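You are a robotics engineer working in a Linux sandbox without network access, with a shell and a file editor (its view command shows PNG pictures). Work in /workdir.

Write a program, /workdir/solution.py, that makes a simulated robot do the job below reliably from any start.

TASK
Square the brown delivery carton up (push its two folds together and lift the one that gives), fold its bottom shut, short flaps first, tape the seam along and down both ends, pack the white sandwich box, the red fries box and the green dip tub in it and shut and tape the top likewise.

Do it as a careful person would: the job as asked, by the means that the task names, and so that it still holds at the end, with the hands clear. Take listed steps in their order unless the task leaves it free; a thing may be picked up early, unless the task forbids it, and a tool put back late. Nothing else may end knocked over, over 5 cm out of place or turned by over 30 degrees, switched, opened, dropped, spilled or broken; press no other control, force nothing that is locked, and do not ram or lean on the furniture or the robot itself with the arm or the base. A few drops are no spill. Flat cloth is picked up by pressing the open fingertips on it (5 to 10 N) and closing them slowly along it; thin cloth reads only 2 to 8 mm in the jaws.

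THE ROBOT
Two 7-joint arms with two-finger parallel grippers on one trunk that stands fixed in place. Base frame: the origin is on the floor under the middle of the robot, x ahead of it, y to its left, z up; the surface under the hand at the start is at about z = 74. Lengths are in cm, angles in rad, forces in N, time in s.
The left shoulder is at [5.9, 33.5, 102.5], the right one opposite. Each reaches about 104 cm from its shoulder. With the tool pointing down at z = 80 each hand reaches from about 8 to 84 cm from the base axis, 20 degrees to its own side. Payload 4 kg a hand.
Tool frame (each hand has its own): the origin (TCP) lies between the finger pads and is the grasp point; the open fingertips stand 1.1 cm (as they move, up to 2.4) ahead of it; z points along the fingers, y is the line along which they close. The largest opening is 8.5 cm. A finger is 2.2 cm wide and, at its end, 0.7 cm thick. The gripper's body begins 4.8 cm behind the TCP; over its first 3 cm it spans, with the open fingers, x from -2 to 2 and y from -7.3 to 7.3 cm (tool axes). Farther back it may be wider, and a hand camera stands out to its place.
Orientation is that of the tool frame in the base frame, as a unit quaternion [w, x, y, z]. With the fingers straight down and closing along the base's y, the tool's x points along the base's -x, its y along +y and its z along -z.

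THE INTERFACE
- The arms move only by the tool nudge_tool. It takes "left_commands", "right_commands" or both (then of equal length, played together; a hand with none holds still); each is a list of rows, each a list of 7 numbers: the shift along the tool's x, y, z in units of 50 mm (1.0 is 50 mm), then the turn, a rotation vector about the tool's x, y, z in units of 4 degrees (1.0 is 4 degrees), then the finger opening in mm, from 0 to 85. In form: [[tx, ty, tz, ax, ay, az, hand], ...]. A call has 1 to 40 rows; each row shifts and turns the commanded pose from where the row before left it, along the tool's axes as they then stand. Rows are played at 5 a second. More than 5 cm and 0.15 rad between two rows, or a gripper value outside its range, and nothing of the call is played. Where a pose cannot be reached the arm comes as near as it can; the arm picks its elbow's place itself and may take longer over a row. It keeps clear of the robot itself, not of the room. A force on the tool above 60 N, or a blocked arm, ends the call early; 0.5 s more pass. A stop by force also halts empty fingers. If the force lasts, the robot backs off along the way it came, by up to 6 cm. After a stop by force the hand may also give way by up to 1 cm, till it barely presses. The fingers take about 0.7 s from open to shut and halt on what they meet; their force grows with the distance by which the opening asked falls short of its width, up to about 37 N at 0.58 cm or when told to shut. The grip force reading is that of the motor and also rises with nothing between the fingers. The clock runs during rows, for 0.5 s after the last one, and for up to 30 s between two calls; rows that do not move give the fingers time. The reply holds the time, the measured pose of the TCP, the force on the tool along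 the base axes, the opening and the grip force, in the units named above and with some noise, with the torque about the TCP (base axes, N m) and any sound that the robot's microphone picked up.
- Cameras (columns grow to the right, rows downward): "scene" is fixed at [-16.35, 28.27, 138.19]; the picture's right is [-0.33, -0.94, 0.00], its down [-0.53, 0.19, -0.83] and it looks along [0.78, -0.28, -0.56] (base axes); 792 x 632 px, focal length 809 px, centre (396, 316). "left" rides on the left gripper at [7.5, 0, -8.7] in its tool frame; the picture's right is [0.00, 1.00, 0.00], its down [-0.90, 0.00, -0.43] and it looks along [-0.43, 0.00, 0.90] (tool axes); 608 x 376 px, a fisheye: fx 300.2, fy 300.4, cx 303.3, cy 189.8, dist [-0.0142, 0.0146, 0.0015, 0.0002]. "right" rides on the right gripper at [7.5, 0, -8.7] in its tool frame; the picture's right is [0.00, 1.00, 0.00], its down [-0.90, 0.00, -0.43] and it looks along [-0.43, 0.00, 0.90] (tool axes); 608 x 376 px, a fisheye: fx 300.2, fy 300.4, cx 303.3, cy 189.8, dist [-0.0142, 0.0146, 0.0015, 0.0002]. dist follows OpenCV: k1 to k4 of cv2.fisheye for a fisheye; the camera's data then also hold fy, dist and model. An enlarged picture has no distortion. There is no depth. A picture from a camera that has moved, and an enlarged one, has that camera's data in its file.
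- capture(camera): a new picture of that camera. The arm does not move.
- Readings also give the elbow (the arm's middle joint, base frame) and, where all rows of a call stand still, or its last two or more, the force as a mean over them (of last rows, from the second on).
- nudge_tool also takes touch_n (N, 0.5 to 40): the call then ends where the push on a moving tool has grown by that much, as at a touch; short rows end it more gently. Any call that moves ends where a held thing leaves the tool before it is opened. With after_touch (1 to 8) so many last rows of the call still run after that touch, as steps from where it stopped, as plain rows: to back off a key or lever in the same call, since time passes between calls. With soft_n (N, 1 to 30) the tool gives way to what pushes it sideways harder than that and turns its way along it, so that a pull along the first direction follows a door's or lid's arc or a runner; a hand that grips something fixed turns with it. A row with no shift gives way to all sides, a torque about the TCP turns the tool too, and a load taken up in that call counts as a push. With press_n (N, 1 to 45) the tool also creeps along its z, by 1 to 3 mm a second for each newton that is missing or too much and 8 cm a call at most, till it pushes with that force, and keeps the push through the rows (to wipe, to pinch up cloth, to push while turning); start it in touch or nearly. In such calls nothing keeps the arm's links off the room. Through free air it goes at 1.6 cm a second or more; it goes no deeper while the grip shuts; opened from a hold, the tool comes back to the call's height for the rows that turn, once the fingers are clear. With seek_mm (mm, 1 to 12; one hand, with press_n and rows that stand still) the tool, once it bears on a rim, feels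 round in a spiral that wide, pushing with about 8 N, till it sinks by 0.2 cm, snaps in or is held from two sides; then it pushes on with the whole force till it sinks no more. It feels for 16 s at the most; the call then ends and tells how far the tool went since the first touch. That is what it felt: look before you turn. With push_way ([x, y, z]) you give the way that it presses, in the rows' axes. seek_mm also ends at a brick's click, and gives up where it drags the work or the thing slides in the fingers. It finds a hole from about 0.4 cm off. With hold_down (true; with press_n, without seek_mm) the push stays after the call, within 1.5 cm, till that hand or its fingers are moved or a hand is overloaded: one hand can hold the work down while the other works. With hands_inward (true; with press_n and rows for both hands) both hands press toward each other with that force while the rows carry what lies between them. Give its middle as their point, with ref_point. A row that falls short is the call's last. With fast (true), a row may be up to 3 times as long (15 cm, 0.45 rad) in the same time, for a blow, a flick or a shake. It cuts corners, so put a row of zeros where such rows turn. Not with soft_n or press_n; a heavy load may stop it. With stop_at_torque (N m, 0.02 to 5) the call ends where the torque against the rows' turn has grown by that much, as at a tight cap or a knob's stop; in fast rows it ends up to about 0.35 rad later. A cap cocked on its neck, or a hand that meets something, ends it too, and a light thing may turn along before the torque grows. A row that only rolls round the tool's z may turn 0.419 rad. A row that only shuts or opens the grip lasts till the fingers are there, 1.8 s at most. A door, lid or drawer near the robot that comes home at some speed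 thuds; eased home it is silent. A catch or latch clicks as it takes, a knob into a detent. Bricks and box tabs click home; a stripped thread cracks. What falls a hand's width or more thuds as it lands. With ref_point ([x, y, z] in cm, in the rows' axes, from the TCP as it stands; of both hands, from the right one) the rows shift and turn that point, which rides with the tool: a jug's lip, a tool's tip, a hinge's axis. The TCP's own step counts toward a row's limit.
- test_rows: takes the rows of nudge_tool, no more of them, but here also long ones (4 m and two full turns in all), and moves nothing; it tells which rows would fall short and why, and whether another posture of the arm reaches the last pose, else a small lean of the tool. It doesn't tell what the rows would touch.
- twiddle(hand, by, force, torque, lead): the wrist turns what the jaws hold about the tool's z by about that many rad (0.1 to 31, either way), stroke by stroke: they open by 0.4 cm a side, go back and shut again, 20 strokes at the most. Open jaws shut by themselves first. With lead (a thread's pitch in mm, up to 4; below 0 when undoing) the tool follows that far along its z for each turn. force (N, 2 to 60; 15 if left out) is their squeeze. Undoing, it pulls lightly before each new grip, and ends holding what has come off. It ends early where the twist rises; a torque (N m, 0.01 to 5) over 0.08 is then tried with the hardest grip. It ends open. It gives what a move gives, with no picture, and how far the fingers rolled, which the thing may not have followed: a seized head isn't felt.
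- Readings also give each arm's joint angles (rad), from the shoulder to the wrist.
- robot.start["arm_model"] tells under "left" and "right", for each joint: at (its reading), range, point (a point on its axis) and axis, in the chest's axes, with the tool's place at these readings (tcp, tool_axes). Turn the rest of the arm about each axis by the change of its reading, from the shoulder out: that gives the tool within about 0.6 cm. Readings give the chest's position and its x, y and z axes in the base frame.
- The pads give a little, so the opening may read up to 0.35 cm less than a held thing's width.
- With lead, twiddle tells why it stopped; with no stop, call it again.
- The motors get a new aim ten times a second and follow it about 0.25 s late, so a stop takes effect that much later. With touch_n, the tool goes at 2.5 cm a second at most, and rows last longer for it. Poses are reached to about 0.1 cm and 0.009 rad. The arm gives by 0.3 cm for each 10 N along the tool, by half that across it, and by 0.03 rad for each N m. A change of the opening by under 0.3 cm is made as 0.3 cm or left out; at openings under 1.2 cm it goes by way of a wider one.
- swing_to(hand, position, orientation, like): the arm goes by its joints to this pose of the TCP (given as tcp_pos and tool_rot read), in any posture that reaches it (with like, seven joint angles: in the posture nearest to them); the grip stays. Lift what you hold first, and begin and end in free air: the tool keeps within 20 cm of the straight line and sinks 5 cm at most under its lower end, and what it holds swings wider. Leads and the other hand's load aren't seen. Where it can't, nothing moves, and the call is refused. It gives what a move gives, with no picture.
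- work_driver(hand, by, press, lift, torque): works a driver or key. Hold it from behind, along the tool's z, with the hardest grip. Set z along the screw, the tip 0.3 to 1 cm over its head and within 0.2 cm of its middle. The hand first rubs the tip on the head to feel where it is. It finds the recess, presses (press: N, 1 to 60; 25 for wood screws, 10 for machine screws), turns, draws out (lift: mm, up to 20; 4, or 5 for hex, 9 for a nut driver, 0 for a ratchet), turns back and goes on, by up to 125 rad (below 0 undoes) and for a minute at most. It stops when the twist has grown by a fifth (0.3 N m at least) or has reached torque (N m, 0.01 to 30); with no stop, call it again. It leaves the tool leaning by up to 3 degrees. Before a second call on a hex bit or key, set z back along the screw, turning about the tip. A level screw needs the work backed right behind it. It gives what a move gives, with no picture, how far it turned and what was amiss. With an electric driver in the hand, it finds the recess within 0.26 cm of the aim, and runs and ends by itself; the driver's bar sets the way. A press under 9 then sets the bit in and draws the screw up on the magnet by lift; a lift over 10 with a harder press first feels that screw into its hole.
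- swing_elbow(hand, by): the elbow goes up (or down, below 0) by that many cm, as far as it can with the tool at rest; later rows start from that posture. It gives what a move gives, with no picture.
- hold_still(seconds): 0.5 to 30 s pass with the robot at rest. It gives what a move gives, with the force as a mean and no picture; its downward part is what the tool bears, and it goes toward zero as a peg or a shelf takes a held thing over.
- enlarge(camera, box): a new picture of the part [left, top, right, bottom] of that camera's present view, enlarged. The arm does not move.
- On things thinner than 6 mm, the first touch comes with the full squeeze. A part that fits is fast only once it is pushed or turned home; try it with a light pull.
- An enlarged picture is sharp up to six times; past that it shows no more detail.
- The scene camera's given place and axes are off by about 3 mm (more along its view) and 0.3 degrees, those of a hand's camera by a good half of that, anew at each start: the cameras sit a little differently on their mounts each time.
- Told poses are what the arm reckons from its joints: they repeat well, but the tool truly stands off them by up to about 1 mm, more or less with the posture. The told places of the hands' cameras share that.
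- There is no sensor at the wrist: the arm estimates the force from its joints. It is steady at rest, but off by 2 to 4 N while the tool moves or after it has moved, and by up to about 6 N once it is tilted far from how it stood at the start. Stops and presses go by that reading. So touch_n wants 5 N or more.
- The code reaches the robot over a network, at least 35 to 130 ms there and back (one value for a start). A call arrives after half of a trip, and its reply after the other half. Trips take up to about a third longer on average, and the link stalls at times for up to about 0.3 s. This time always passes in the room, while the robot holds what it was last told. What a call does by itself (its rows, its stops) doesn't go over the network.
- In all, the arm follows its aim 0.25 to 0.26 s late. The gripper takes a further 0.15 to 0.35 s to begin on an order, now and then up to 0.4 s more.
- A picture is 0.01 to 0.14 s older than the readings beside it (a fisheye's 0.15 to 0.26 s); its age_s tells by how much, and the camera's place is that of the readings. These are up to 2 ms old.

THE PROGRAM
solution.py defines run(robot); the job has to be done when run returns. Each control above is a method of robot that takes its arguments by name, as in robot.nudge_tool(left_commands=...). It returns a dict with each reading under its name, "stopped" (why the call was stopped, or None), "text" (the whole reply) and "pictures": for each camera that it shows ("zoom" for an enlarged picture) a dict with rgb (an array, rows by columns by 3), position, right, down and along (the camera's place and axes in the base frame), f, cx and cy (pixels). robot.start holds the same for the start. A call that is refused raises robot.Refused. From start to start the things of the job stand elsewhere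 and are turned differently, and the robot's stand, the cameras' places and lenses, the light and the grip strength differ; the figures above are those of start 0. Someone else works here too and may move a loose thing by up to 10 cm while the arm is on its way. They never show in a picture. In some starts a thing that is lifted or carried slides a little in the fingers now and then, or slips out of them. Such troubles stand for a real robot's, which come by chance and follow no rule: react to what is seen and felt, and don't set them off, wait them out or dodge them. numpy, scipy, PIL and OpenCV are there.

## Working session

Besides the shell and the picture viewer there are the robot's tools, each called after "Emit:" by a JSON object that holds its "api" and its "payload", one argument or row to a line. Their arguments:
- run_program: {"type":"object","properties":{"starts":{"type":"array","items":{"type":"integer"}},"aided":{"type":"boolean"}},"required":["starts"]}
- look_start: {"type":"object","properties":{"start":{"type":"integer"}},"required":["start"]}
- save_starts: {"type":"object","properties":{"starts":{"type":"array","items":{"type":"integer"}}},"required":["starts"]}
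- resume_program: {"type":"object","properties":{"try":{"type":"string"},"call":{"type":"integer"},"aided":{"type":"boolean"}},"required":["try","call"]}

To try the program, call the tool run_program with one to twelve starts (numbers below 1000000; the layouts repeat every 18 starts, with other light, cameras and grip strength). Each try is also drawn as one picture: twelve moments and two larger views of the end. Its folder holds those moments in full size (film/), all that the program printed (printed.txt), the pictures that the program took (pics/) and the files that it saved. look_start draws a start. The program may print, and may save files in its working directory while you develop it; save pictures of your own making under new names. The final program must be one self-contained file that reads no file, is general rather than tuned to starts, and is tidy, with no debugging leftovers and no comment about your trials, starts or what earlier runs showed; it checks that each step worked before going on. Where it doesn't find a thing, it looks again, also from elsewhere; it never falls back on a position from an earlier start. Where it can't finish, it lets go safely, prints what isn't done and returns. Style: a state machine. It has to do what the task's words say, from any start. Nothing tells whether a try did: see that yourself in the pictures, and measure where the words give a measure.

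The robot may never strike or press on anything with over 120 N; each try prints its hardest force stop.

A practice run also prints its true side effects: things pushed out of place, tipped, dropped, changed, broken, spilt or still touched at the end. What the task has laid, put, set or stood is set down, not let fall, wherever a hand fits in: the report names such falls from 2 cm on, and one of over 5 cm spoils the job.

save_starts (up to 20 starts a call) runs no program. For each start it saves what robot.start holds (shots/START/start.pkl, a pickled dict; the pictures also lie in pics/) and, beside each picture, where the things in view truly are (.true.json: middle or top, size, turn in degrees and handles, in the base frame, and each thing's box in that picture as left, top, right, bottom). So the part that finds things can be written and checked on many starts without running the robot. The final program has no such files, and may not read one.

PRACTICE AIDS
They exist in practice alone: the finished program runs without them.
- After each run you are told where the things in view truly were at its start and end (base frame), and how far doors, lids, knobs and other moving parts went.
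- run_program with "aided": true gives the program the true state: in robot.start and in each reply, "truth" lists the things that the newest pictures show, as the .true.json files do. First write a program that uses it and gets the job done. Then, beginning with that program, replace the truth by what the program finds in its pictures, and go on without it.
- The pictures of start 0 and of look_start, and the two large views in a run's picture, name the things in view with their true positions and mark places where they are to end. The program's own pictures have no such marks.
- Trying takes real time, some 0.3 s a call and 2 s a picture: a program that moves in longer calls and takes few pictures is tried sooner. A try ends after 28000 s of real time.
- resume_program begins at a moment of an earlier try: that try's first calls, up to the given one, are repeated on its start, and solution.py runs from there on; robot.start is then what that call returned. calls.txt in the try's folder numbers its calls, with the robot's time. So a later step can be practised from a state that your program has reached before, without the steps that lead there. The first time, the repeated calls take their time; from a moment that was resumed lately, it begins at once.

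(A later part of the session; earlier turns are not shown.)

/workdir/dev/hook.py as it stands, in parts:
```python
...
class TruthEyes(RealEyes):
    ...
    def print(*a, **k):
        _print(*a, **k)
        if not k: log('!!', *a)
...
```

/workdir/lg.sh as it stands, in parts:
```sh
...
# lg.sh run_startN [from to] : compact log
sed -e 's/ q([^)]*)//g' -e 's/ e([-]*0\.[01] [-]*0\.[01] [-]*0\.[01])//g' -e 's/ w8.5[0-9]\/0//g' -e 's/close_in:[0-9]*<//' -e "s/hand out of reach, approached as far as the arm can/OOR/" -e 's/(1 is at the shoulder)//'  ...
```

```bash
cd /workdir && sed -n 120,152p dev/lib.py; grep -n "see \|inside\|survey\|!!" runs/023_start0/log.txt | cut -c1-170; python3 -c "
import pickle
st=pickle.load(open('shots/0/start.pkl','rb'))
print(st.keys()); print(st['arm_model'])"
```

```text
        log('   truth', o)

def axis_rot(a, t):
    K = np.array([[0, -a[2], a[1]], [a[2], 0, -a[0]], [-a[1], a[0], 0]])
    return np.eye(3) + np.sin(t) * K + (1 - np.cos(t)) * K @ K
def rotvec(R):
    w = np.array([R[2, 1] - R[1, 2], R[0, 2] - R[2, 0], R[1, 0] - R[0, 1]]) / 2
    s, c = np.linalg.norm(w), (np.trace(R) - 1) / 2
    if s < 1e-3 and c < 0: return Rot.from_matrix(R).as_rotvec()
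    return w * (np.arctan2(s, c) / s if s > 1e-9 else 1.)
class Kin:
    def __init__(s, start, h):
        m = start['arm_model'][h]
        C = np.array(start['chest axes']).T; c = np.array(start['chest position'])
        s.at = np.array(m['at']); s.lim = np.array(m['range'])
        s.pt = np.array(m['point']) @ C.T + c
        s.ax = np.array([unit(C @ a) for a in m['axis']])
        s.tcp = C @ m['tcp'] + c
        U, _, V = np.linalg.svd(C @ np.array(m['tool_axes']).T); s.R = U @ V
    def fk(s, q):
        R = np.eye(3); t = np.zeros(3); P = []; A = []
        for p, a, d in zip(s.pt, s.ax, q - s.at):
            P.append(R @ p + t); A.append(R @ a)
            Q = axis_rot(a, d); t = t + R @ (p - Q @ p); R = R @ Q
        return R @ s.tcp + t, R @ s.R, np.array(P), np.array(A)
    def ik(s, p, R, q, iters=60, margin=0.05):
        q = np.array(q, float)
        for _ in range(iters):
            p0, R0, P, A = s.fk(q)
            e = np.r_[(p - p0) / 30, rotvec(R @ R0.T)]
            if np.linalg.norm(e) < 1e-3: break
            J = np.vstack([np.cross(A, p0 - P).T / 30, A.T])
            free = np.ones(7)
1:   survey {'carton': ('(60.2 -4.5)', -61), 'tape gun': ('(92.3 -27.7)', 30), 'fries box': ('(48.7 29.5)', 17), 'dip tub': ('(45.7 38.0)', -120), 'sandwich box': ('(51.7
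2:   see likeliest  (0, 2, 0, 0, 0)  1.2s
6:   see carton  (59.7 -4.4) -61 err(-0.1 -0.2) 0.3 (0.99 0.94 173116.00) 0.7s
20:   see likeliest  (0, 90, 0, 0, 0)  1.3s
25:   see carton  (62.7 -8.5) -58 err(-0.5 0.2) 2.0 (0.96 0.81 117481.60) 0.7s
35:   see likeliest  (1, 90, 0, 0, 0)  0.8s
39:   see carton  (63.8 -13.9) -62 err(-0.0 -0.2) 2.6 (0.97 0.90 95672.40) 0.7s
48:   see likeliest  (1, 90, 20, 0, 0) WRONG Shape(turns=1, shear=90, short=77, near=0, far=0)  0.8s
51:   see carton  (64.7 -13.8) -66 err(0.0 0.0) 0.5 (0.94 0.86 111061.00) 0.8s
65:   see carton  (64.9 -13.4) -65 err(-0.3 0.2) 1.1 (0.96 0.92 97948.20) 0.8s
74:   see likeliest  (1, 90, 77, 38, 38)  1.0s
78:   see gun  (92.0 -27.5) 34 err(0.3 -0.0) -0.7 (0.83 0.99 13233.80) 2.6s
87:   see carton  (65.0 -13.6) -66 err(-0.4 0.0) 0.0 (0.96 0.73 57457.00) 1.5s
116:   see gun  (92.3 -27.7) 34 err(0.3 -0.1) -1.2 (0.79 1.00 13198.00) 3.0s
121:   see likeliest  (1, 90, 90, 90, 90)  0.9s
125:   see carton  (65.0 -16.6) -65 err(-0.3 -0.0) 1.1 (0.96 0.84 92652.00) 0.9s
130:   see carton  (65.1 -16.8) -64 err(-0.1 -0.0) 1.6 (0.95 0.82 88978.00) 0.8s
140:   see likeliest  (2, 90, 0, 0, 0)  1.2s
144:   see carton  (65.4 -14.4) -61 err(-0.5 -0.2) 2.7 (0.96 0.91 90829.40) 1.1s
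154:   see likeliest  (3, 90, 0, 0, 0)  1.0s
161:   see food sandwich box None WRONG Pose(p=array([50.3, 24.2, 75.2]), R=array([[-0.95,  0.33,  0.  ],
165:   see food sandwich box None WRONG Pose(p=array([50.3, 24.2, 75.2]), R=array([[-0.95,  0.33,  0.  ],
174:   see carton  (65.5 -15.6) -61 err(-0.5 -0.2) 0.5 (0.70 0.94 70562.20) 2.3s
179:   see inside sandwich box True  0.1s
180:   inside sandwich box (-3.7 0.2 2.9) -90 0 True
181:   inside fries box (-48.4 7.0 3.2) 79 0 True
182:   inside dip tub (-56.7 8.3 3.1) 81 0 True
188:   see food fries box (48.7 29.9) -164 err(-0.0 -0.0) -1.0 (0.99 0.93 16326.00) 0.8s
195:   see carton  (65.6 -15.6) -61 err(-0.3 -0.2) -0.5 (0.76 0.95 77478.60) 2.1s
200:   see inside fries box True  0.1s
201:   inside sandwich box (-5.4 0.1 2.9) 88 0 True
202:   inside fries box (1.7 -0.0 2.6) 89 5 True
203:   inside dip tub (-56.7 8.3 3.1) 80 0 True
209:   see food dip tub (45.8 37.7) -161 err(0.0 0.1) 0.0 (1.00 1.00 5513.00) 0.8s
216:   see carton  (65.9 -15.4) -61 err(-0.4 0.1) 0.0 (0.74 0.97 35507.00) 2.3s
221:   see inside dip tub True  0.1s
222:   inside sandwich box (-5.4 0.1 2.9) 88 0 True
223:   inside fries box (1.7 -0.0 2.6) 89 5 True
224:   inside dip tub (8.1 -0.0 2.6) -45 0 True
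226:   see carton  (65.8 -15.9) -60 err(0.0 -0.2) 0.5 (0.96 0.89 87567.00) 1.0s
235:   see likeliest  (3, 90, 20, 0, 0) WRONG Shape(turns=3, shear=90, short=77, near=0, far=0)  1.1s
238:   see carton  (66.4 -15.5) -61 err(-0.0 0.0) 1.0 (0.88 0.94 101058.60) 1.0s
252:   see carton  (66.6 -15.1) -61 err(-0.5 0.2) 0.1 (0.94 0.93 82481.80) 1.0s
261:   see likeliest  (3, 90, 77, 38, 38)  1.2s
265:   see gun  (92.2 -27.7) 34 err(0.3 -0.1) -0.7 (0.81 0.99 12563.00) 2.5s
274:   see carton  (66.4 -15.3) -61 err(-0.3 0.0) 0.0 (0.89 0.96 53565.20) 0.6s
302:   see gun  (92.1 -27.6) 34 err(0.2 -0.0) -0.5 (0.76 0.98 15043.60) 3.1s
309:   see likeliest  (3, 90, 90, 90, 90)  0.8s
314:!! The carton is packed and taped.
dict_keys(['stopped', 'text', 'time_s', 'left_tcp_pos', 'left_tool_rot', 'left_ft_force', 'left_moment', 'left_width', 'left_finger_force', 'left_joint angles', 'left_elbow', 'right_tcp_pos', 'right_tool_rot', 'right_ft_force', 'right_moment', 'right_width', 'right_finger_force', 'right_joint angles', 'right_elbow', 'chest position', 'chest axes', 'pictures', 'arm_model'])
{'left': {'at': [-0.25744, 0.28222, -0.49829, 1.54322, 0.13771, 1.35036, 2.88887], 'range': [[-3.05433, 3.05433], [-2.19911, 2.19911], [-3.05433, 3.05433], [0.03491, 2.53073], [-3.05433, 3.05433], [-2.04204, 2.04204], [-3.05433, 3.05433]], 'point': [[6.0, 33.0, -12.84], [5.86, 33.52, 0.0], [11.37, 35.63, 20.21], [16.89, 36.5, 40.5], [36.44, 30.77, 36.04], [46.44, 28.16, 33.73], [46.45, 28.15, 16.98]], 'axis': [[0.0, 0.0, -1.0], [-0.2546, 0.967, 0.0], [0.2693, 0.0709, 0.9605], [0.2203, 0.9663, -0.1331], [0.9446, -0.2454, -0.218], [0.2516, 0.9678, 0.0008], [0.0009, 0.0006, -1.0]], 'slides': [False, False, False, False, False, False, False], 'tcp': [46.46, 28.16, 2.78], 'tool_axes': [[-1.0, 0.0016, -0.0009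], [0.0016, 1.0, 0.0006], [0.0009, 0.0006, -1.0]]}, 'right': {'at': [-0.05411, 0.53756, -0.68173, 1.34478, 0.33528, 1.37427, 2.51886], 'range': [[-3.05433, 3.05433], [-2.19911, 2.19911], [-3.05433, 3.05433], [0.03491, 2.53073], [-3.05433, 3.05433], [-2.04204, 2.04204], [-3.05433, 3.05433]], 'point': [[6.0, -33.0, -12.84], [5.97, -33.54, 0.0], [16.69, -34.76, 18.07], [27.13, -34.83, 36.35], [43.42, -22.39, 32.49], [51.85, -16.32, 30.43], [51.85, -16.31, 13.68]], 'axis': [[0.0, 0.0, 1.0], [0.0541, 0.9985, 0.0], [-0.5113, 0.0277, -0.859], [-0.4985, 0.8046, 0.3227], [-0.7969, -0.5718, 0.1949], [-0.583, 0.8125, 0.0], [-0.0003, -0.0002, 1.0]], 'slides': [False, False, False, False, False, False, False], 'tcp': [51.85, -16.3, -0.52], 'tool_axes': [[-1.0, 0.0002, -0.0003], [0.0002, 1.0, 0.0002], [0.0003, 0.0002, -1.0]]}}
```

```bash
cd /workdir && grep -o "^\[[0-9]*\] [0-9]*s [a-z_]*:[0-9]*<*[a-z_:0-9]* \(swing_to \)*|l p([^)]*) e([^)]*).\{0,40\} q([^)]*)" runs/023_start0/log.txt | sed -e 's/ F([^)]*)//' -e 's/ w[0-9.]*\/[0-9]*//' -e 's/close_in:[0-9]*<//' -e 's/ e([-]*0\.[01] [-]*0\.[01] [-]*0\.[01])//' | cut -c1-130 | head -50; grep -c "out of reach" runs/023_start*/log.txt; grep -h swing_to runs/023_start0/calls.txt | head -5 | cut -c1-200
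```

```text
[4] 10s find_carton:99 |l p(-23.6 1.9 21.0) e(-9.2 1.8 8.2) q(-0.3 1.4 -2.1 1.8 1.5 2.0 3.1)
[5] 21s find_carton:99 swing_to |l p(-14.5 0.1 12.8) e(9.1 -1.7 -8.2) q(1.2 0.6 0.7 1.9 -0.4 0.3 -0.7)
[22] 71s watch:105<square:171 |l p(-18.5 -4.0 20.2) q(1.6 0.6 1.2 2.0 -0.7 0.4 -2.1)
[26] 78s find_carton:99 |l p(-19.0 -2.1 17.6) e(0.3 -0.8 1.4) q(1.5 0.6 1.0 2.3 -3.1 0.3 -3.1)
[27] 79s find_carton:99 |l p(-19.0 -2.1 17.7) e(0.4 -1.3 2.3) q(1.5 0.6 1.0 2.3 -3.1 0.3 -3.1)
[28] 87s find_carton:99 swing_to |l p(-19.4 -0.8 15.4) e(-0.4 1.3 -2.3) q(1.0 0.7 0.2 2.4 -0.6 -1.1 -2.0)
[39] 109s watch:105<turn:182 |l p(-19.2 -0.7 20.3) e(-0.5 2.6 0.1) q(0.9 1.0 1.4 1.6 -1.5 1.7 -3.1)
[40] 115s watch:105<turn:182 |l p(-18.6 -4.0 20.2) q(1.6 1.1 1.7 1.9 -1.4 1.1 -1.6)
[45] 121s find_carton:99 |l p(-18.6 -4.0 21.3) e(-0.0 -0.0 -2.8) q(1.5 1.3 2.0 1.9 -1.5 1.4 -3.1)
[46] 127s find_carton:99 |l p(-18.4 -4.0 24.8) q(1.5 1.3 2.0 1.8 -1.4 1.4 -1.6)
[56] 156s watch:105<fold_short:246 |l p(-16.6 -1.1 27.0) e(1.5 2.3 1.7) q(1.4 1.4 2.2 1.6 -1.5 1.7 -3.1)
[57] 162s watch:105<fold_short:246 |l p(-18.5 -4.0 24.9) q(1.5 1.4 2.2 1.8 -1.6 1.7 -1.5)
[63] 172s find_carton:99 |l p(-18.8 -8.7 25.3) q(-0.3 0.7 -0.7 2.3 -2.3 0.9 -3.1)
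[77] 203s find_carton:99 |l p(-18.7 -2.8 23.7) e(0.1 -10.9 -1.5) q(-0.7 1.4 -1.4 2.0 -3.0 -0.1 -3.1)
[78] 207s find_carton:99 |l p(-18.8 8.7 25.3) q(-0.7 1.4 -1.5 1.7 -2.4 -0.2 -2.4)
[107] 265s find_carton:99 |l p(-3.7 -0.0 32.5) q(0.0 0.8 -1.0 1.1 -2.7 -0.8 -2.8)
[142] 357s watch:105<return_gun:381 |l p(-17.8 3.3 27.7) e(0.7 7.3 2.8) q(-0.2 0.7 -0.9 1.3 -3.1 -0.9 -3.1)
[143] 365s watch:105<return_gun:381 swing_to |l p(-18.5 -4.1 24.9) e(-0.6 -7.4 -2.8) q(1.5 0.6 1.2 1.8 -0.6 0.6 -2.0)
[148] 373s find_carton:99 |l p(-18.7 -3.1 23.5) e(0.5 -1.8 2.6) q(1.6 1.1 1.8 2.0 -1.5 1.0 -3.1)
[149] 381s find_carton:99 |l p(-19.4 -0.9 20.2) q(1.6 1.5 1.7 2.3 -2.4 1.0 -0.7)
[154] 389s find_carton:99 |l p(-18.0 -1.2 20.1) e(-0.8 0.5 0.0) q(1.5 0.9 1.1 2.3 -3.1 0.7 -3.1)
[155] 390s find_carton:99 |l p(-18.1 -1.1 20.2) e(-1.3 0.8 0.2) q(1.5 0.9 1.1 2.3 -3.1 0.7 -3.1)
[156] 400s find_carton:99 swing_to |l p(-16.8 -1.9 20.0) e(1.3 -0.8 -0.2) q(0.9 0.6 0.2 2.2 -0.6 -0.8 -1.8)
[167] 420s watch:105<turn:182 |l p(-19.2 -0.6 17.9) e(-0.5 2.6 -5.5) q(0.9 0.9 1.1 1.6 -1.4 1.5 -3.1)
[168] 427s watch:105<turn:182 |l p(-18.5 -4.0 24.9) q(1.6 0.8 1.4 1.7 -0.9 0.8 -1.9)
[173] 433s find_carton:99 |l p(-18.7 -3.7 22.3) e(0.5 -0.7 5.4) q(1.6 1.2 1.8 1.9 -1.5 1.0 -3.1)
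[174] 439s find_carton:99 |l p(-19.4 -2.6 15.4) q(1.7 1.7 1.7 2.3 -2.5 1.0 -0.9)
[185] 460s watch:105<turn:182 |l p(-19.2 -0.7 15.5) e(-0.6 2.6 -3.7) q(0.9 1.0 1.2 1.6 -1.6 1.5 -3.1)
[186] 466s watch:105<turn:182 |l p(-18.5 -4.0 20.2) q(1.6 1.1 1.6 1.8 -1.2 1.0 -1.8)
[192] 475s park:412<pack:393 |l p(-42.7 2.4 31.3) e(25.1 -6.5 -4.7) q(1.0 1.2 2.5 1.9 -1.3 2.0 -3.1)
[193] 486s park:412<pack:393 swing_to |l p(-67.8 8.9 36.0) e(-25.1 6.5 4.7) q(-0.9 0.0 -0.4 1.7 -0.1 1.2 0.5)
[221] 533s park:412<pack:393 |l p(-67.7 8.8 36.0) q(-0.9 0.0 -0.4 1.7 -0.1 1.2 0.5)
[245] 572s park:412<pack:393 |l p(-67.4 9.9 36.0) q(-0.9 0.0 -0.4 1.7 -0.1 1.2 0.5)
[268] 615s find_carton:99 |l p(-18.4 -4.1 16.7) q(1.2 0.6 0.6 1.8 0.1 0.4 -2.9)
[277] 642s watch:105<fold_short:246 |l p(-16.6 -1.1 18.8) e(1.5 2.3 1.7) q(1.5 1.4 1.9 1.6 -1.4 1.3 -3.1)
[278] 647s watch:105<fold_short:246 |l p(-18.5 -4.0 16.6) q(1.6 1.3 1.8 1.8 -1.5 1.2 -1.7)
[284] 658s find_carton:99 |l p(-18.9 -8.7 17.0) q(0.3 0.9 -0.1 2.3 -2.4 1.3 -3.1)
[298] 689s find_carton:99 |l p(-18.7 -2.5 15.6) e(0.1 -10.6 -1.4) q(-0.6 1.6 -1.3 2.0 -3.0 0.2 -3.1)
[299] 693s find_carton:99 |l p(-18.8 8.7 17.0) q(-0.6 1.4 -1.3 1.8 -2.4 0.1 -2.4)
[328] 751s find_carton:99 |l p(-3.8 -0.1 24.3) q(0.2 0.8 -0.7 1.2 -2.9 -0.6 -2.7)
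[362] 840s watch:105<finish:469 |l p(-17.6 5.5 20.3) e(0.4 4.8 1.8) q(-0.3 1.0 -1.0 1.3 -3.1 -0.8 -3.1)
[363] 847s watch:105<finish:469 |l p(-18.3 -1.0 17.8) e(0.1 2.1 0.9) q(0.5 0.5 -0.1 1.7 -3.1 -0.4 -3.1)
[364] 848s watch:105<finish:469 |l p(-18.3 -0.9 17.8) e(0.2 3.1 1.2) q(0.5 0.5 -0.1 1.7 -3.1 -0.4 -3.1)
[365] 855s watch:105<finish:469 swing_to |l p(-18.5 -4.0 16.6) e(-0.2 -3.1 -1.3) q(0.3 0.7 -0.8 1.7 -1.8 -0.9 -0.7)
[371] 870s park:412<finish:471 |l p(-67.4 9.5 36.2) e(0.1 0.2 0.2) q(-1.7 0.2 -1.4 1.7 -3.0 -1.2 -2.9)
runs/023_start0/log.txt:20
runs/023_start12/log.txt:53
runs/023_start4/log.txt:8
5 21.1 s swing_to
6 24.6 s swing_to
28 87.2 s swing_to
29 89.1 s swing_to
41 116.8 s swing_to
```

```bash
cd /workdir && for s in 12 0; do echo == $s; grep "s tape:" runs/023_start$s/log.txt | head -22 | sed -e 's/ q([^)]*)//g' -e 's/|l p[^|]*//' -e 's/ w8.5[0-9]\/0//g' -e 's/lw=[0-9]* //' | cut -c1-200; done
```

```text
== 12
[111] 270s tape:319 
[112] 272s tape:320 
[113] 275s tape:321 
[114] 278s tape:322 |r p(25.1 -0.0 31.6) e(0.0 -0.0 0.0) F(-3 -2 -3) w2.21/24
[115] 280s tape:324 |r p(23.0 -0.1 31.7) e(0.4 -0.1 0.1) F(1 -2 -4) w2.21/24
[116] 282s tape:325 |r p(22.9 -0.1 34.1) e(0.4 -0.1 0.1) F(1 -2 -4) w2.21/24 ['heard: rip']
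[117] 287s tape:332 |r p(17.4 -0.1 39.8) e(0.1 -0.1 0.1) F(-0 -1 -1) w2.21/23 ['heard: rip, rip']
[118] 290s tape:333 |r p(9.2 -0.0 40.0) e(0.5 -0.0 0.8) F(4 0 9) w3.95/23 => Kbf=90 rbf=90 fbf=90 lbf=90 d(-0.0 -0.0) 0 t90 in(-4.1 4.5 3.4)
[119] 292s tape:334 
[120] 292s tape:334 
[121] 294s tape:335 
[122] 297s tape:336 
[123] 305s tape:338 |r p(-19.9 -0.1 38.9) e(0.0 -0.1 0.0) F(-2 -2 -2) w2.21/24 => Kbf=90 rbf=90 fbf=90 lbf=90 d(-26.4 0.7) -37 t90 in(-6.1 1.7 4.2)
[124] 314s tape:339 |r p(-28.4 -0.1 27.3) e(-0.1 -0.1 0.3) F(-2 -2 5) w2.69/24 => Kbf=90 rbf=90 fbf=90 lbf=90 d(-26.5 0.4) -38 t90 in(-6.0 3.1 3.2)
[125] 316s tape:341 |r p(-25.8 -0.1 29.5) e(-0.0 -0.1 0.1) F(-5 -1 1) w2.63/23 => Kbf=90 rbf=90 fbf=90 lbf=90 d(-26.6 0.4) -38 t90 in(-6.1 2.9 3.1)
[126] 317s tape:341 |r p(-23.8 -0.1 31.0) e(-0.0 -0.1 0.0) F(-3 -3 0) w2.52/24 => Kbf=90 rbf=90 fbf=90 lbf=90 d(-26.6 0.4) -38 t90 in(-6.3 2.7 3.0)
[127] 319s tape:341 |r p(-22.1 -0.2 31.9) e(0.0 -0.2 0.0) F(-2 -3 0) w2.44/24 => Kbf=90 rbf=90 fbf=90 lbf=90 d(-26.6 0.4) -39 t90 in(-6.4 2.4 2.9)
[128] 320s tape:341 |r p(-20.5 -0.2 32.7) e(-0.0 -0.2 0.0) F(-2 -3 0) w2.21/24 => Kbf=90 rbf=90 fbf=90 lbf=90 d(-27.4 0.2) -42 t90 in(-6.9 1.9 2.4)
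[129] 322s tape:344 |r p(-24.3 -0.1 32.6) e(0.0 -0.1 -0.0) F(-0 -4 -1) w2.21/24 => Kbf=90 rbf=90 fbf=90 lbf=90 ltf=5 d(-30.7 1.5) -48 t90 in(-6.8 1.8 2.3)
[130] 327s tape:345 |r p(23.2 -0.1 44.3) e(-0.0 -0.1 -0.1) F(-1 -2 -4) w2.21/24 => Kbf=90 rbf=90 fbf=90 lbf=90 ltf=2 d(-30.4 1.2) -48 t90 in(-6.9 1.7 2.8)
[131] 329s tape:346 
[132] 330s tape:348 
== 0
[110] 268s tape:319 
[111] 270s tape:320 
[112] 273s tape:321 
[113] 276s tape:322 |r p(25.0 -0.1 31.5) e(-0.1 -0.1 -0.1) F(-2 -0 -4) w2.20/37 => fbf=90 Kbf=90 lbf=90 rbf=90 d(0.0 0.0) 0 t90 in(-4.4 1.8 4.7)
[114] 279s tape:324 |r p(22.9 -0.1 31.6) e(0.4 -0.1 0.0) F(4 -1 -5) w2.20/37 => fbf=90 Kbf=90 lbf=90 rbf=90 d(0.0 0.0) 0 t90 in(-4.4 1.7 4.7)
[115] 281s tape:325 |r p(22.9 -0.1 34.1) e(0.4 -0.1 0.0) F(4 -1 -5) w2.20/37 ['heard: rip'] => fbf=90 Kbf=90 lbf=90 rbf=90 d(0.0 0.0) 0 t90 in(-4.5 1.7 4.7)
[116] 286s tape:332 |r p(17.3 -0.0 39.8) e(0.1 -0.0 0.2) F(2 -1 -1) w2.20/36 ['heard: rip, rip'] => fbf=90 Kbf=90 lbf=90 rbf=90 d(0.0 0.0) 0 t90 in(-4.4 1.8 4.6)
[117] 289s tape:333 |r p(8.5 0.1 39.6) e(-0.2 0.1 0.5) F(-1 1 4) w2.20/37 ['heard: rip, rip'] => fbf=90 Kbf=90 lbf=90 rbf=90 d(-0.0 0.0) 0 t90 in(-4.5 1.7 4.7)
[118] 291s tape:334 
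[119] 292s tape:334 
[120] 294s tape:335 
[121] 297s tape:336 
[122] 305s tape:338 |r p(-19.8 -0.1 39.3) e(0.1 -0.1 0.4) F(-1 -1 5) w2.20/37 ['heard: rip, rip, rip, rip, rip'] => fbf=90 Kbf=90 lbf=90 rbf=90 d(-0.1 0.1) 0 t90 in(-4.6 1.8 4.5)
[123] 313s tape:339 |r p(-28.9 -0.1 26.7) e(-0.5 -0.1 -0.3) F(-6 -2 -6) w2.20/37 ['heard: rip, rip, rip'] => fbf=90 Kbf=90 lbf=90 rbf=90 d(-0.0 0.1) 0 t90 in(-4.6 1.7 4.7)
[124] 315s tape:341 |r p(-26.2 -0.2 29.2) e(-0.4 -0.2 -0.3) F(-6 -2 -6) w2.20/37 => fbf=90 Kbf=90 lbf=90 rbf=90 d(-0.0 0.1) 0 t90 in(-4.5 1.7 4.6)
[125] 317s tape:341 |r p(-24.2 -0.1 30.7) e(-0.4 -0.1 -0.3) F(-5 -1 -6) w2.20/37 ['heard: snap'] => fbf=90 Kbf=90 lbf=90 rbf=90 d(-0.0 0.1) 0 t90 in(-4.6 1.7 4.5)
[126] 318s tape:344 |r p(-27.5 -0.1 30.8) e(0.0 -0.1 -0.2) F(-1 -1 -6) w2.20/37 => fbf=90 Kbf=90 lbf=90 rbf=90 d(-0.0 0.1) 0 t90 in(-4.6 1.7 4.6)
[127] 324s tape:345 |r p(23.2 -0.1 44.4) e(0.0 -0.1 0.0) F(-3 0 -4) w2.20/37 => fbf=90 Kbf=90 lbf=90 rbf=90 d(-0.0 0.1) 0 t90 in(-4.5 1.7 4.6)
[128] 325s tape:346 
[129] 327s tape:348 
[331] 754s tape:319 
[332] 756s tape:320 
```

```bash
cd /workdir && for s in 12 0 4; do echo == $s; grep " in(\|see gun\|fetch_gun" runs/023_start$s/log.txt | sed -e 's/ q([^)]*)//g' -e 's/|l p[^|]*//' -e 's/=>.* in(/in(/' -e 's/close_in:[0-9]*<//' | awk '{k=$NF $(NF-1) $(NF-2); if(k!=l) print; l=k}' | head -14 | cut -c1-170; done
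```

```text
== 12
[94] 232s rise:62<fetch_gun:294 |r p(18.5 -4.1 26.9) e(0.0 -0.0 0.0) F(0 -2 -0) w8.48/0
[95] 237s fetch_gun:296 |r p(33.2 -16.7 26.8) e(0.0 -0.1 -0.1) F(-2 -2 0) w5.49/0
[96] 239s fetch_gun:297 |r p(33.3 -16.6 10.0) e(0.1 0.0 0.0) F(-2 -3 -0) w5.49/0
   see gun  (66.0 -58.4) -1 err(-0.1 -0.3) -1.3 (0.87 1.00 14276.80) 0.8s
[100] 242s fetch_gun:300 |r p(33.2 -16.6 3.0) e(-0.1 0.0 -0.0) F(-2 -1 -0) w5.49/0
[101] 244s fetch_gun:301 |r p(33.2 -16.6 3.0) e(-0.1 0.0 0.0) F(-2 -1 -0) w2.21/24
[102] 245s fetch_gun:307 |r p(33.3 -16.6 5.0) e(-0.0 -0.0 -0.0) F(-2 -1 -4) w2.21/24 in(-4.3 1.8 4.7)
[103] 246s rise:62<swing_gun:358 |r p(33.3 -16.6 13.9) e(-0.0 0.0 -0.1) F(-2 -4 -3) w2.21/23 in(-4.3 1.8 4.6)
[104] 250s swing_gun:359<tape:317 |r p(33.9 -4.0 36.9) e(-0.1 0.0 -0.1) F(-4 -1 -3) w2.21/24 in(-4.4 1.6 4.6)
[105] 256s swing_gun:360<tape:317 |r p(33.9 -3.9 36.9) e(-0.1 0.1 -0.1) F(-3 -1 -2) w2.21/24 in(-4.5 1.8 4.6)
[106] 258s swing_gun:361<tape:317 |r p(30.7 -0.1 41.6) e(-0.0 -0.1 0.0) F(0 -1 -4) w2.21/24 in(-4.4 1.8 4.6)
[111] 270s tape:319 
[112] 272s tape:320 
[113] 275s tape:321 
== 0
[94] 234s rise:62<fetch_gun:294 |r p(18.4 -4.2 26.9) e(-0.0 -0.1 0.0) F(-1 -1 -0) w8.53/0
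[95] 238s fetch_gun:296 |r p(27.6 9.7 26.9) e(0.0 -0.1 0.0) F(-2 0 0) w5.51/0
[96] 240s fetch_gun:297 |r p(27.7 9.8 10.0) e(0.1 0.1 -0.0) F(-1 -1 -0) w5.51/0
   see gun  (92.0 -27.5) 34 err(0.3 -0.0) -0.7 (0.83 0.99 13233.80) 2.6s
[100] 244s fetch_gun:300 |r p(28.3 9.6 3.0) e(-0.0 -0.1 -0.0) F(-3 0 1) w5.51/0
[101] 246s fetch_gun:301 |r p(28.3 9.6 3.0) e(0.0 -0.1 0.0) F(-2 -1 1) w2.20/37
[102] 248s fetch_gun:307 |r p(28.3 9.6 5.0) e(0.1 -0.1 0.0) F(-3 -0 -4) w2.20/36 in(-4.4 1.7 4.6)
[103] 251s rise:62<swing_gun:358 |r p(28.4 9.6 14.0) e(0.1 -0.1 0.0) F(-2 0 -4) w2.20/37 in(-4.4 1.8 4.6)
[104] 254s swing_gun:359<tape:317 |r p(34.0 -4.0 37.0) e(0.0 -0.0 0.0) F(-1 1 -5) w2.20/36 in(-4.5 1.7 4.6)
[105] 260s swing_gun:360<tape:317 |r p(34.0 -4.0 37.0) e(0.0 -0.0 0.0) F(-2 -0 -7) w2.20/37 in(-4.4 1.7 4.7)
[106] 262s swing_gun:361<tape:317 |r p(30.8 0.0 41.6) e(0.1 0.0 0.0) F(-0 -1 -4) w2.20/37 in(-4.4 1.8 4.7)
[107] 265s find_carton:99 |r p(30.8 0.0 41.5) e(0.1 0.0 0.0) F(-1 -1 -4) w2.20/37 in(-4.4 1.7 4.7)
[110] 268s tape:319 
[111] 270s tape:320 
== 4
```

```bash
cd /workdir && python3 - <<'E'
import pickle,glob
for f in sorted(glob.glob('runs/023_start12/look_*')):
    r=pickle.load(open(f,'rb')); t=r['truth'].get('red tape gun')
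    if r['n']>85 and r['n']<150: print(f[-22:],r['where'],'red tape gun' in r['fresh'],t and {k:t[k] for k in ('centre','yaw','tilt','size') if k in t})
E
sed -n 100,112p runs/023_start12/calls.txt | cut -c1-150; cat runs/023_start12/printed.txt | head -20 | cut -c1-250
```

```text
ook_0093_likeliest.pkl fold_long:281 True {'centre': [62.5, -59.0, 76.9], 'yaw': 0.0, 'tilt': 0, 'size': [30.7, 12.5, 5.8]}
rt12/look_0099_gun.pkl close_in:79<fetch_gun:297 True {'centre': [62.5, -59.0, 76.9], 'yaw': 0.0, 'tilt': 0, 'size': [30.7, 12.5, 5.8]}
2/look_0110_carton.pkl close_in:79<find_carton:99 True {'centre': [71.0, -53.1, 109.0], 'yaw': 105.0, 'tilt': 91, 'size': [30.7, 12.5, 5.8]}
rt12/look_0143_gun.pkl return_gun:372 True {'centre': [64.1, -59.2, 76.9], 'yaw': 1.0, 'tilt': 0, 'size': [30.7, 12.5, 5.8]}
100 241.9 s nudge_tool
101 243.9 s nudge_tool
102 245.1 s nudge_tool
103 246.5 s nudge_tool
104 249.9 s nudge_tool
105 255.7 s nudge_tool
106 257.9 s nudge_tool
107 260.9 s nudge_tool
108 268.2 s nudge_tool
109 268.3 s capture
110 268.6 s capture
111 270.4 s nudge_tool
112 272.3 s nudge_tool
turn: the carton has not turned
turn: it found no way there; nothing moved
turn: the carton has not turned
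turn: it found no way there; nothing moved
Not done: packing it, taping its top
```

```bash
cd /workdir && grep -n "^\[10[6-9]\]\|^\[11[0-4]\]" runs/023_start12/log.txt | cut -c1-420; python3 - <<'E'
import pickle,cv2,numpy as np
from PIL import Image
ims=[]
for f in ('runs/023_start12/look_0110_carton.pkl','runs/023_start0/look_0109_carton.pkl'):
    r=pickle.load(open(f,'rb'))
    for c in ('scene','left'):
        im=cv2.imdecode(r['pics'][c]['png'],1); ims.append(cv2.resize(im,None,fx=480/im.shape[0],fy=480/im.shape[0]))
Image.fromarray(np.vstack([np.hstack(ims[:2]),np.hstack(ims[2:])])).save('tmp/m.png')
E
```

```text
85:[106] 258s swing_gun:361<tape:317 |r p(30.7 -0.1 41.6) e(-0.0 -0.1 0.0) F(0 -1 -4) w2.21/24 q(-0.6 0.6 0.0 1.0 -0.8 1.3 1.0) => Kbf=40 rbf=87 fbf=34 lbf=86 lw=90 d(0.3 0.1) 0 t90 in(-4.4 1.8 4.6)
86:[107] 261s close_in:78<find_carton:99 |l p(-15.5 3.6 25.6) e(-7.8 2.4 -4.6) F(1 -1 -0) w8.51/0 q(-0.3 1.0 -1.1 2.0 -3.1 0.4 -3.0) |r p(30.7 -0.1 41.6) e(-0.0 -0.1 0.0) F(-1 -1 -4) w2.21/24 q(-0.6 0.6 0.0 1.0 -0.8 1.3 1.0) ['left hand out of reach, approached as far as the arm can: row 12 (row 12: joint 5, 7 at its end (1 is at the shoulder); short by 0.3 cm and 0.052 rad)']
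87:[108] 268s close_in:78<find_carton:99 |l p(-3.9 -0.1 32.3) e(0.0 -0.1 -0.1) F(-1 -2 2) w8.51/0 q(0.2 0.9 -1.0 1.1 -2.6 -0.9 -3.0) |r p(30.7 -0.1 41.6) e(-0.0 -0.1 0.0) F(-2 -1 -3) w2.21/24 q(-0.6 0.6 0.0 1.0 -0.8 1.3 1.0)
89:[111] 270s tape:319 |l p(-3.8 0.0 27.4) e(0.1 0.0 -0.0) F(0 -2 -0) w8.51/0 => Kbf=40 rbf=87 fbf=34 lbf=86 lw=90 d(0.0 0.0) 0 t90 in(-4.4 1.8 4.6)
90:[112] 272s tape:320 |l p(-3.6 0.2 21.5) e(0.3 0.2 1.0) F(3 -2 12) w8.79/3 => Kbf=74 rbf=89 fbf=75 lbf=89 lw=90 d(0.0 0.0) 0 t90 in(-4.4 1.8 4.6)
91:[113] 275s tape:321 |l p(-3.5 0.1 20.1) e(0.4 0.1 1.9) F(-3 -2 20) w8.79/2 => Kbf=90 rbf=90 fbf=90 lbf=90 lw=90 d(0.0 0.0) 0 t90 in(-4.4 1.8 4.6)
92:[114] 278s tape:322 |r p(25.1 -0.0 31.6) e(0.0 -0.0 0.0) F(-3 -2 -3) w2.21/24
```

View /workdir/tmp/m.png

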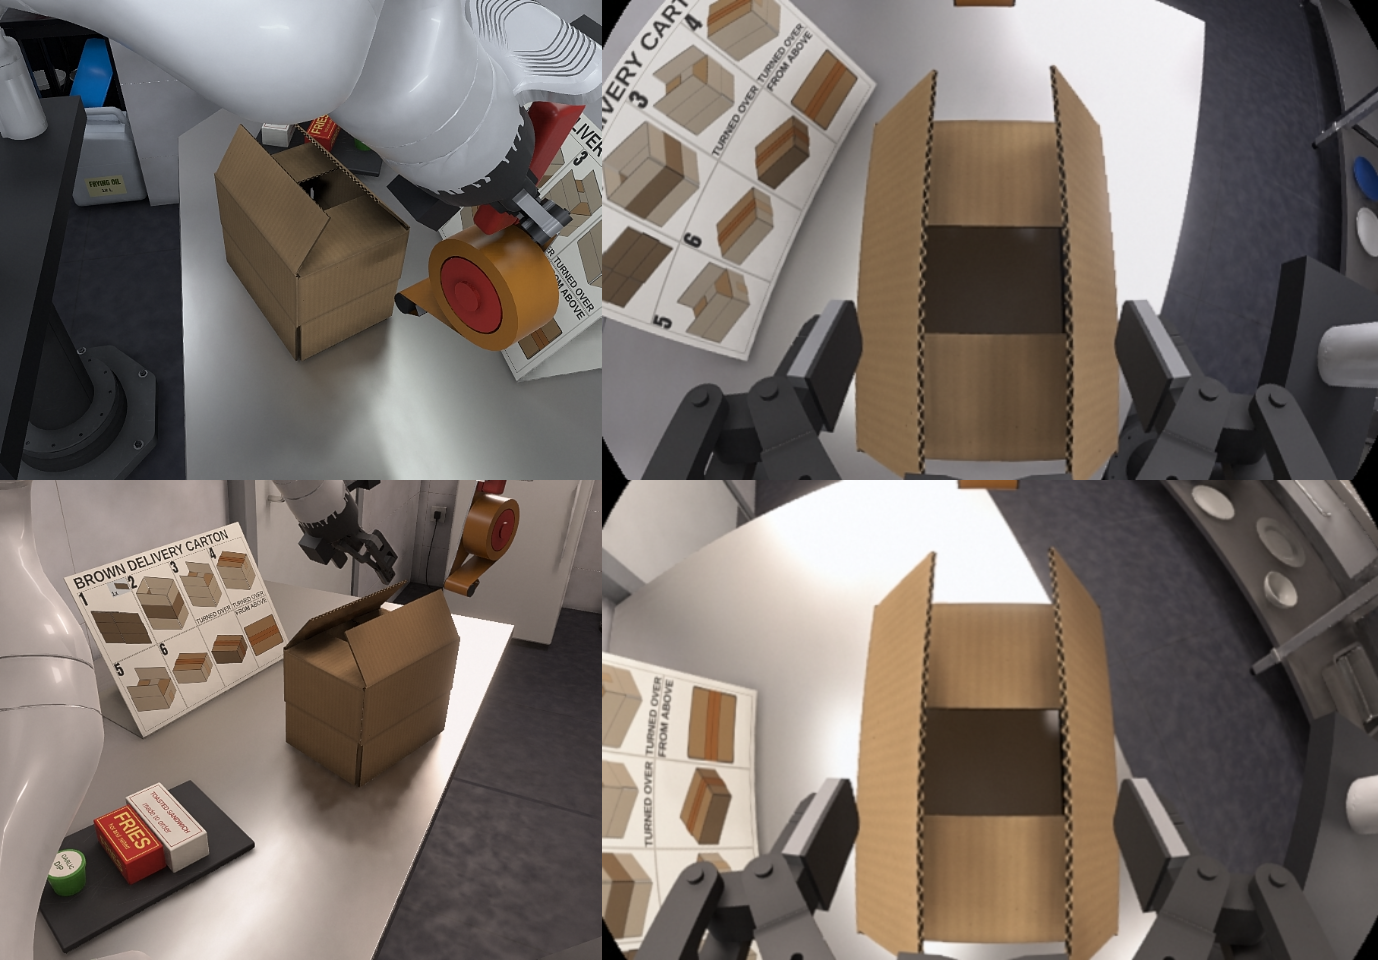

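```bash
cd /workdir && grep "^\[11[4-9]\]\|^\[12[0-3]\]" runs/023_start12/log.txt | sed -e 's/Kbf.*lw=90//' | cut -c1-220; python3 - <<'E'
import pickle
r=pickle.load(open('runs/023_start12/look_0110_carton.pkl','rb'))
print(r['reading']['text'][:900])
E
ls runs/023_start12/ | head -30; ls runs/023_start12/film
```

```text
[114] 278s tape:322 |r p(25.1 -0.0 31.6) e(0.0 -0.0 0.0) F(-3 -2 -3) w2.21/24
[115] 280s tape:324 |r p(23.0 -0.1 31.7) e(0.4 -0.1 0.1) F(1 -2 -4) w2.21/24
[116] 282s tape:325 |r p(22.9 -0.1 34.1) e(0.4 -0.1 0.1) F(1 -2 -4) w2.21/24 ['heard: rip']
[117] 287s tape:332 |r p(17.4 -0.1 39.8) e(0.1 -0.1 0.1) F(-0 -1 -1) w2.21/23 ['heard: rip, rip']
[118] 290s tape:333 |r p(9.2 -0.0 40.0) e(0.5 -0.0 0.8) F(4 0 9) w3.95/23 =>  d(-0.0 -0.0) 0 t90 in(-4.1 4.5 3.4)
[119] 292s tape:334 |l p(-3.9 0.0 21.7) e(-0.0 0.0 -0.7) F(-1 -1 -1) w8.51/0 STOP stopped in row 6 (left hand): the held thing left the tool; the commanded pose is now the measured one ['heard: snap'] =>  d(-24.3 -0.0) -
[120] 292s tape:334 |l p(-3.9 0.0 22.5) e(-0.0 0.0 0.1) F(-1 -0 -1) w8.51/0
[121] 294s tape:335 |l p(-7.3 6.7 24.3) e(-0.0 0.0 0.0) F(1 -2 1) =>  d(-24.3 -0.0) -37 t90 in(-6.1 1.7 4.2)
[122] 297s tape:336 |l p(-7.3 6.7 19.8) e(0.0 0.1 0.0) F(3 -0 2) =>  d(-24.3 -0.0) -37 t90 in(-6.0 1.7 4.2)
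[123] 305s tape:338 |r p(-19.9 -0.1 38.9) e(0.0 -0.1 0.0) F(-2 -2 -2) w2.21/24 =>  d(-26.4 0.7) -37 t90 in(-6.1 1.7 4.2)
time_s: 268.2
left_tcp_pos: [58.22, -20.28, 106.34]
left_tool_rot: [0.192, 0.774, -0.534, 0.28]
left_ft_force: [-1.9, 0.3, 1.5]
left_mean force: [-1.57, -0.11, 1.04]
left_moment: [0.31, -0.04, 0.44]
left_width: 8.51
left_finger_force: 0.1
left_joint angles: [0.25, 0.852, -1.004, 1.056, -2.564, -0.857, -2.967]
left_elbow: [36.49, 26.11, 130.59]
right_tcp_pos: [70.63, -52.55, 115.56]
right_tool_rot: [-0.149, 0.91, 0.137, 0.362]
right_ft_force: [-2.1, 1.3, -2.8]
right_mean force: [-2.15, 1.4, -2.79]
right_moment: [-0.37, -0.15, -0.49]
right_width: 2.21
right_finger_force: 24.0
right_joint angles: [-0.595, 0.595, 0.012, 0.984, -0.766, 1.262, 1.031]
right_elbow: [25.29, -46.69, 137.31]
left joints allow a turn about the tool's z of: [6.283, -0.349]
right joints allow a turn about the tool's z of: [4.189, -2.793]
chest position: [0.02, 0.01, 102.48]
chest axes: [[1.0, 0.0, -0.0001], [0.0, 1.0,
calls.txt
film
film.png
log.txt
look_0003_likeliest.pkl
look_0003_survey.pkl
look_0009_carton.pkl
look_0025_likeliest.pkl
look_0032_carton.pkl
look_0044_likeliest.pkl
look_0050_carton.pkl
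look_0061_likeliest.pkl
look_0066_carton.pkl
look_0082_carton.pkl
look_0093_likeliest.pkl
look_0099_gun.pkl
look_0110_carton.pkl
look_0143_gun.pkl
look_0152_likeliest.pkl
look_0159_carton.pkl
look_0166_carton.pkl
look_0170_carton.pkl
look_0197_likeliest.pkl
look_0209_carton.pkl
look_0222_carton.pkl
look_0228_carton.pkl
look_0256_likeliest.pkl
look_0268_carton.pkl
pics
printed.txt
00_0s.png
01_39s.png
02_96s.png
03_130s.png
04_172s.png
05_231s.png
06_352s.png
07_428s.png
08_517s.png
09_575s.png
10_681s.png
11_751s.png
```

```bash
cd /workdir
python3 - <<'E'
import json,numpy as np
L=json.load(open('dev/layouts.json'))
names=set()
for k,v in L.items(): names|=set(v)
print(names)
for k,v in L.items():
    c=v['brown delivery carton']; a=np.radians(c['yaw']); R=np.array([[np.cos(a),-np.sin(a)],[np.sin(a),np.cos(a)]])
    o=k+' '
    for n,t in v.items():
        if 'carton' in n and 'leaflet' not in n and 'sheet' not in n: continue
        if any(x in n for x in('sandw','fries','dip','gun')): continue
        o+=f" {n[:14]} {((np.array(t['centre'][:2])-c['centre'][:2])@R).round(0)} y{t['yaw']-c['yaw']:.0f} {t['size']}"
    print(o[:230])
E
```

```text
{'carton leaflet', 'red fries box', 'green dip tub', 'brown delivery carton', 'red tape gun', 'brown delivery carton inside', 'white sandwich box', 'black order board'}
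0  black order bo [-34.   6.] y-100 [18.0, 28.0, 1.2]
1 
2  black order bo [-30.  13.] y-28 [18.0, 28.0, 1.2]
3  black order bo [-31.   2.] y-88 [18.0, 28.0, 1.2]
4  black order bo [-25.   4.] y-15 [18.0, 28.0, 1.2] carton leaflet [ 9. 37.] y0 [42.0, 19.3, 26.5]
5  black order bo [-32.  12.] y-81 [18.0, 28.0, 1.2]
6  black order bo [-26.   5.] y0 [18.0, 28.0, 1.2]
7 
8  black order bo [-32.   6.] y-84 [18.0, 28.0, 1.2]
9 
10  black order bo [-36.  10.] y-50 [18.0, 28.0, 1.2]
11  black order bo [-34.   9.] y166 [18.0, 28.0, 1.2]
12  black order bo [-31.  12.] y158 [18.0, 28.0, 1.2]
13  black order bo [-27.   4.] y0 [18.0, 28.0, 1.2]
14  black order bo [-36.  16.] y90 [18.0, 28.0, 1.2]
15  black order bo [-30.   7.] y-34 [18.0, 28.0, 1.2]
16  black order bo [-30.  -1.] y-94 [18.0, 28.0, 1.2]
17  black order bo [-33.   9.] y86 [18.0, 28.0, 1.2]
```

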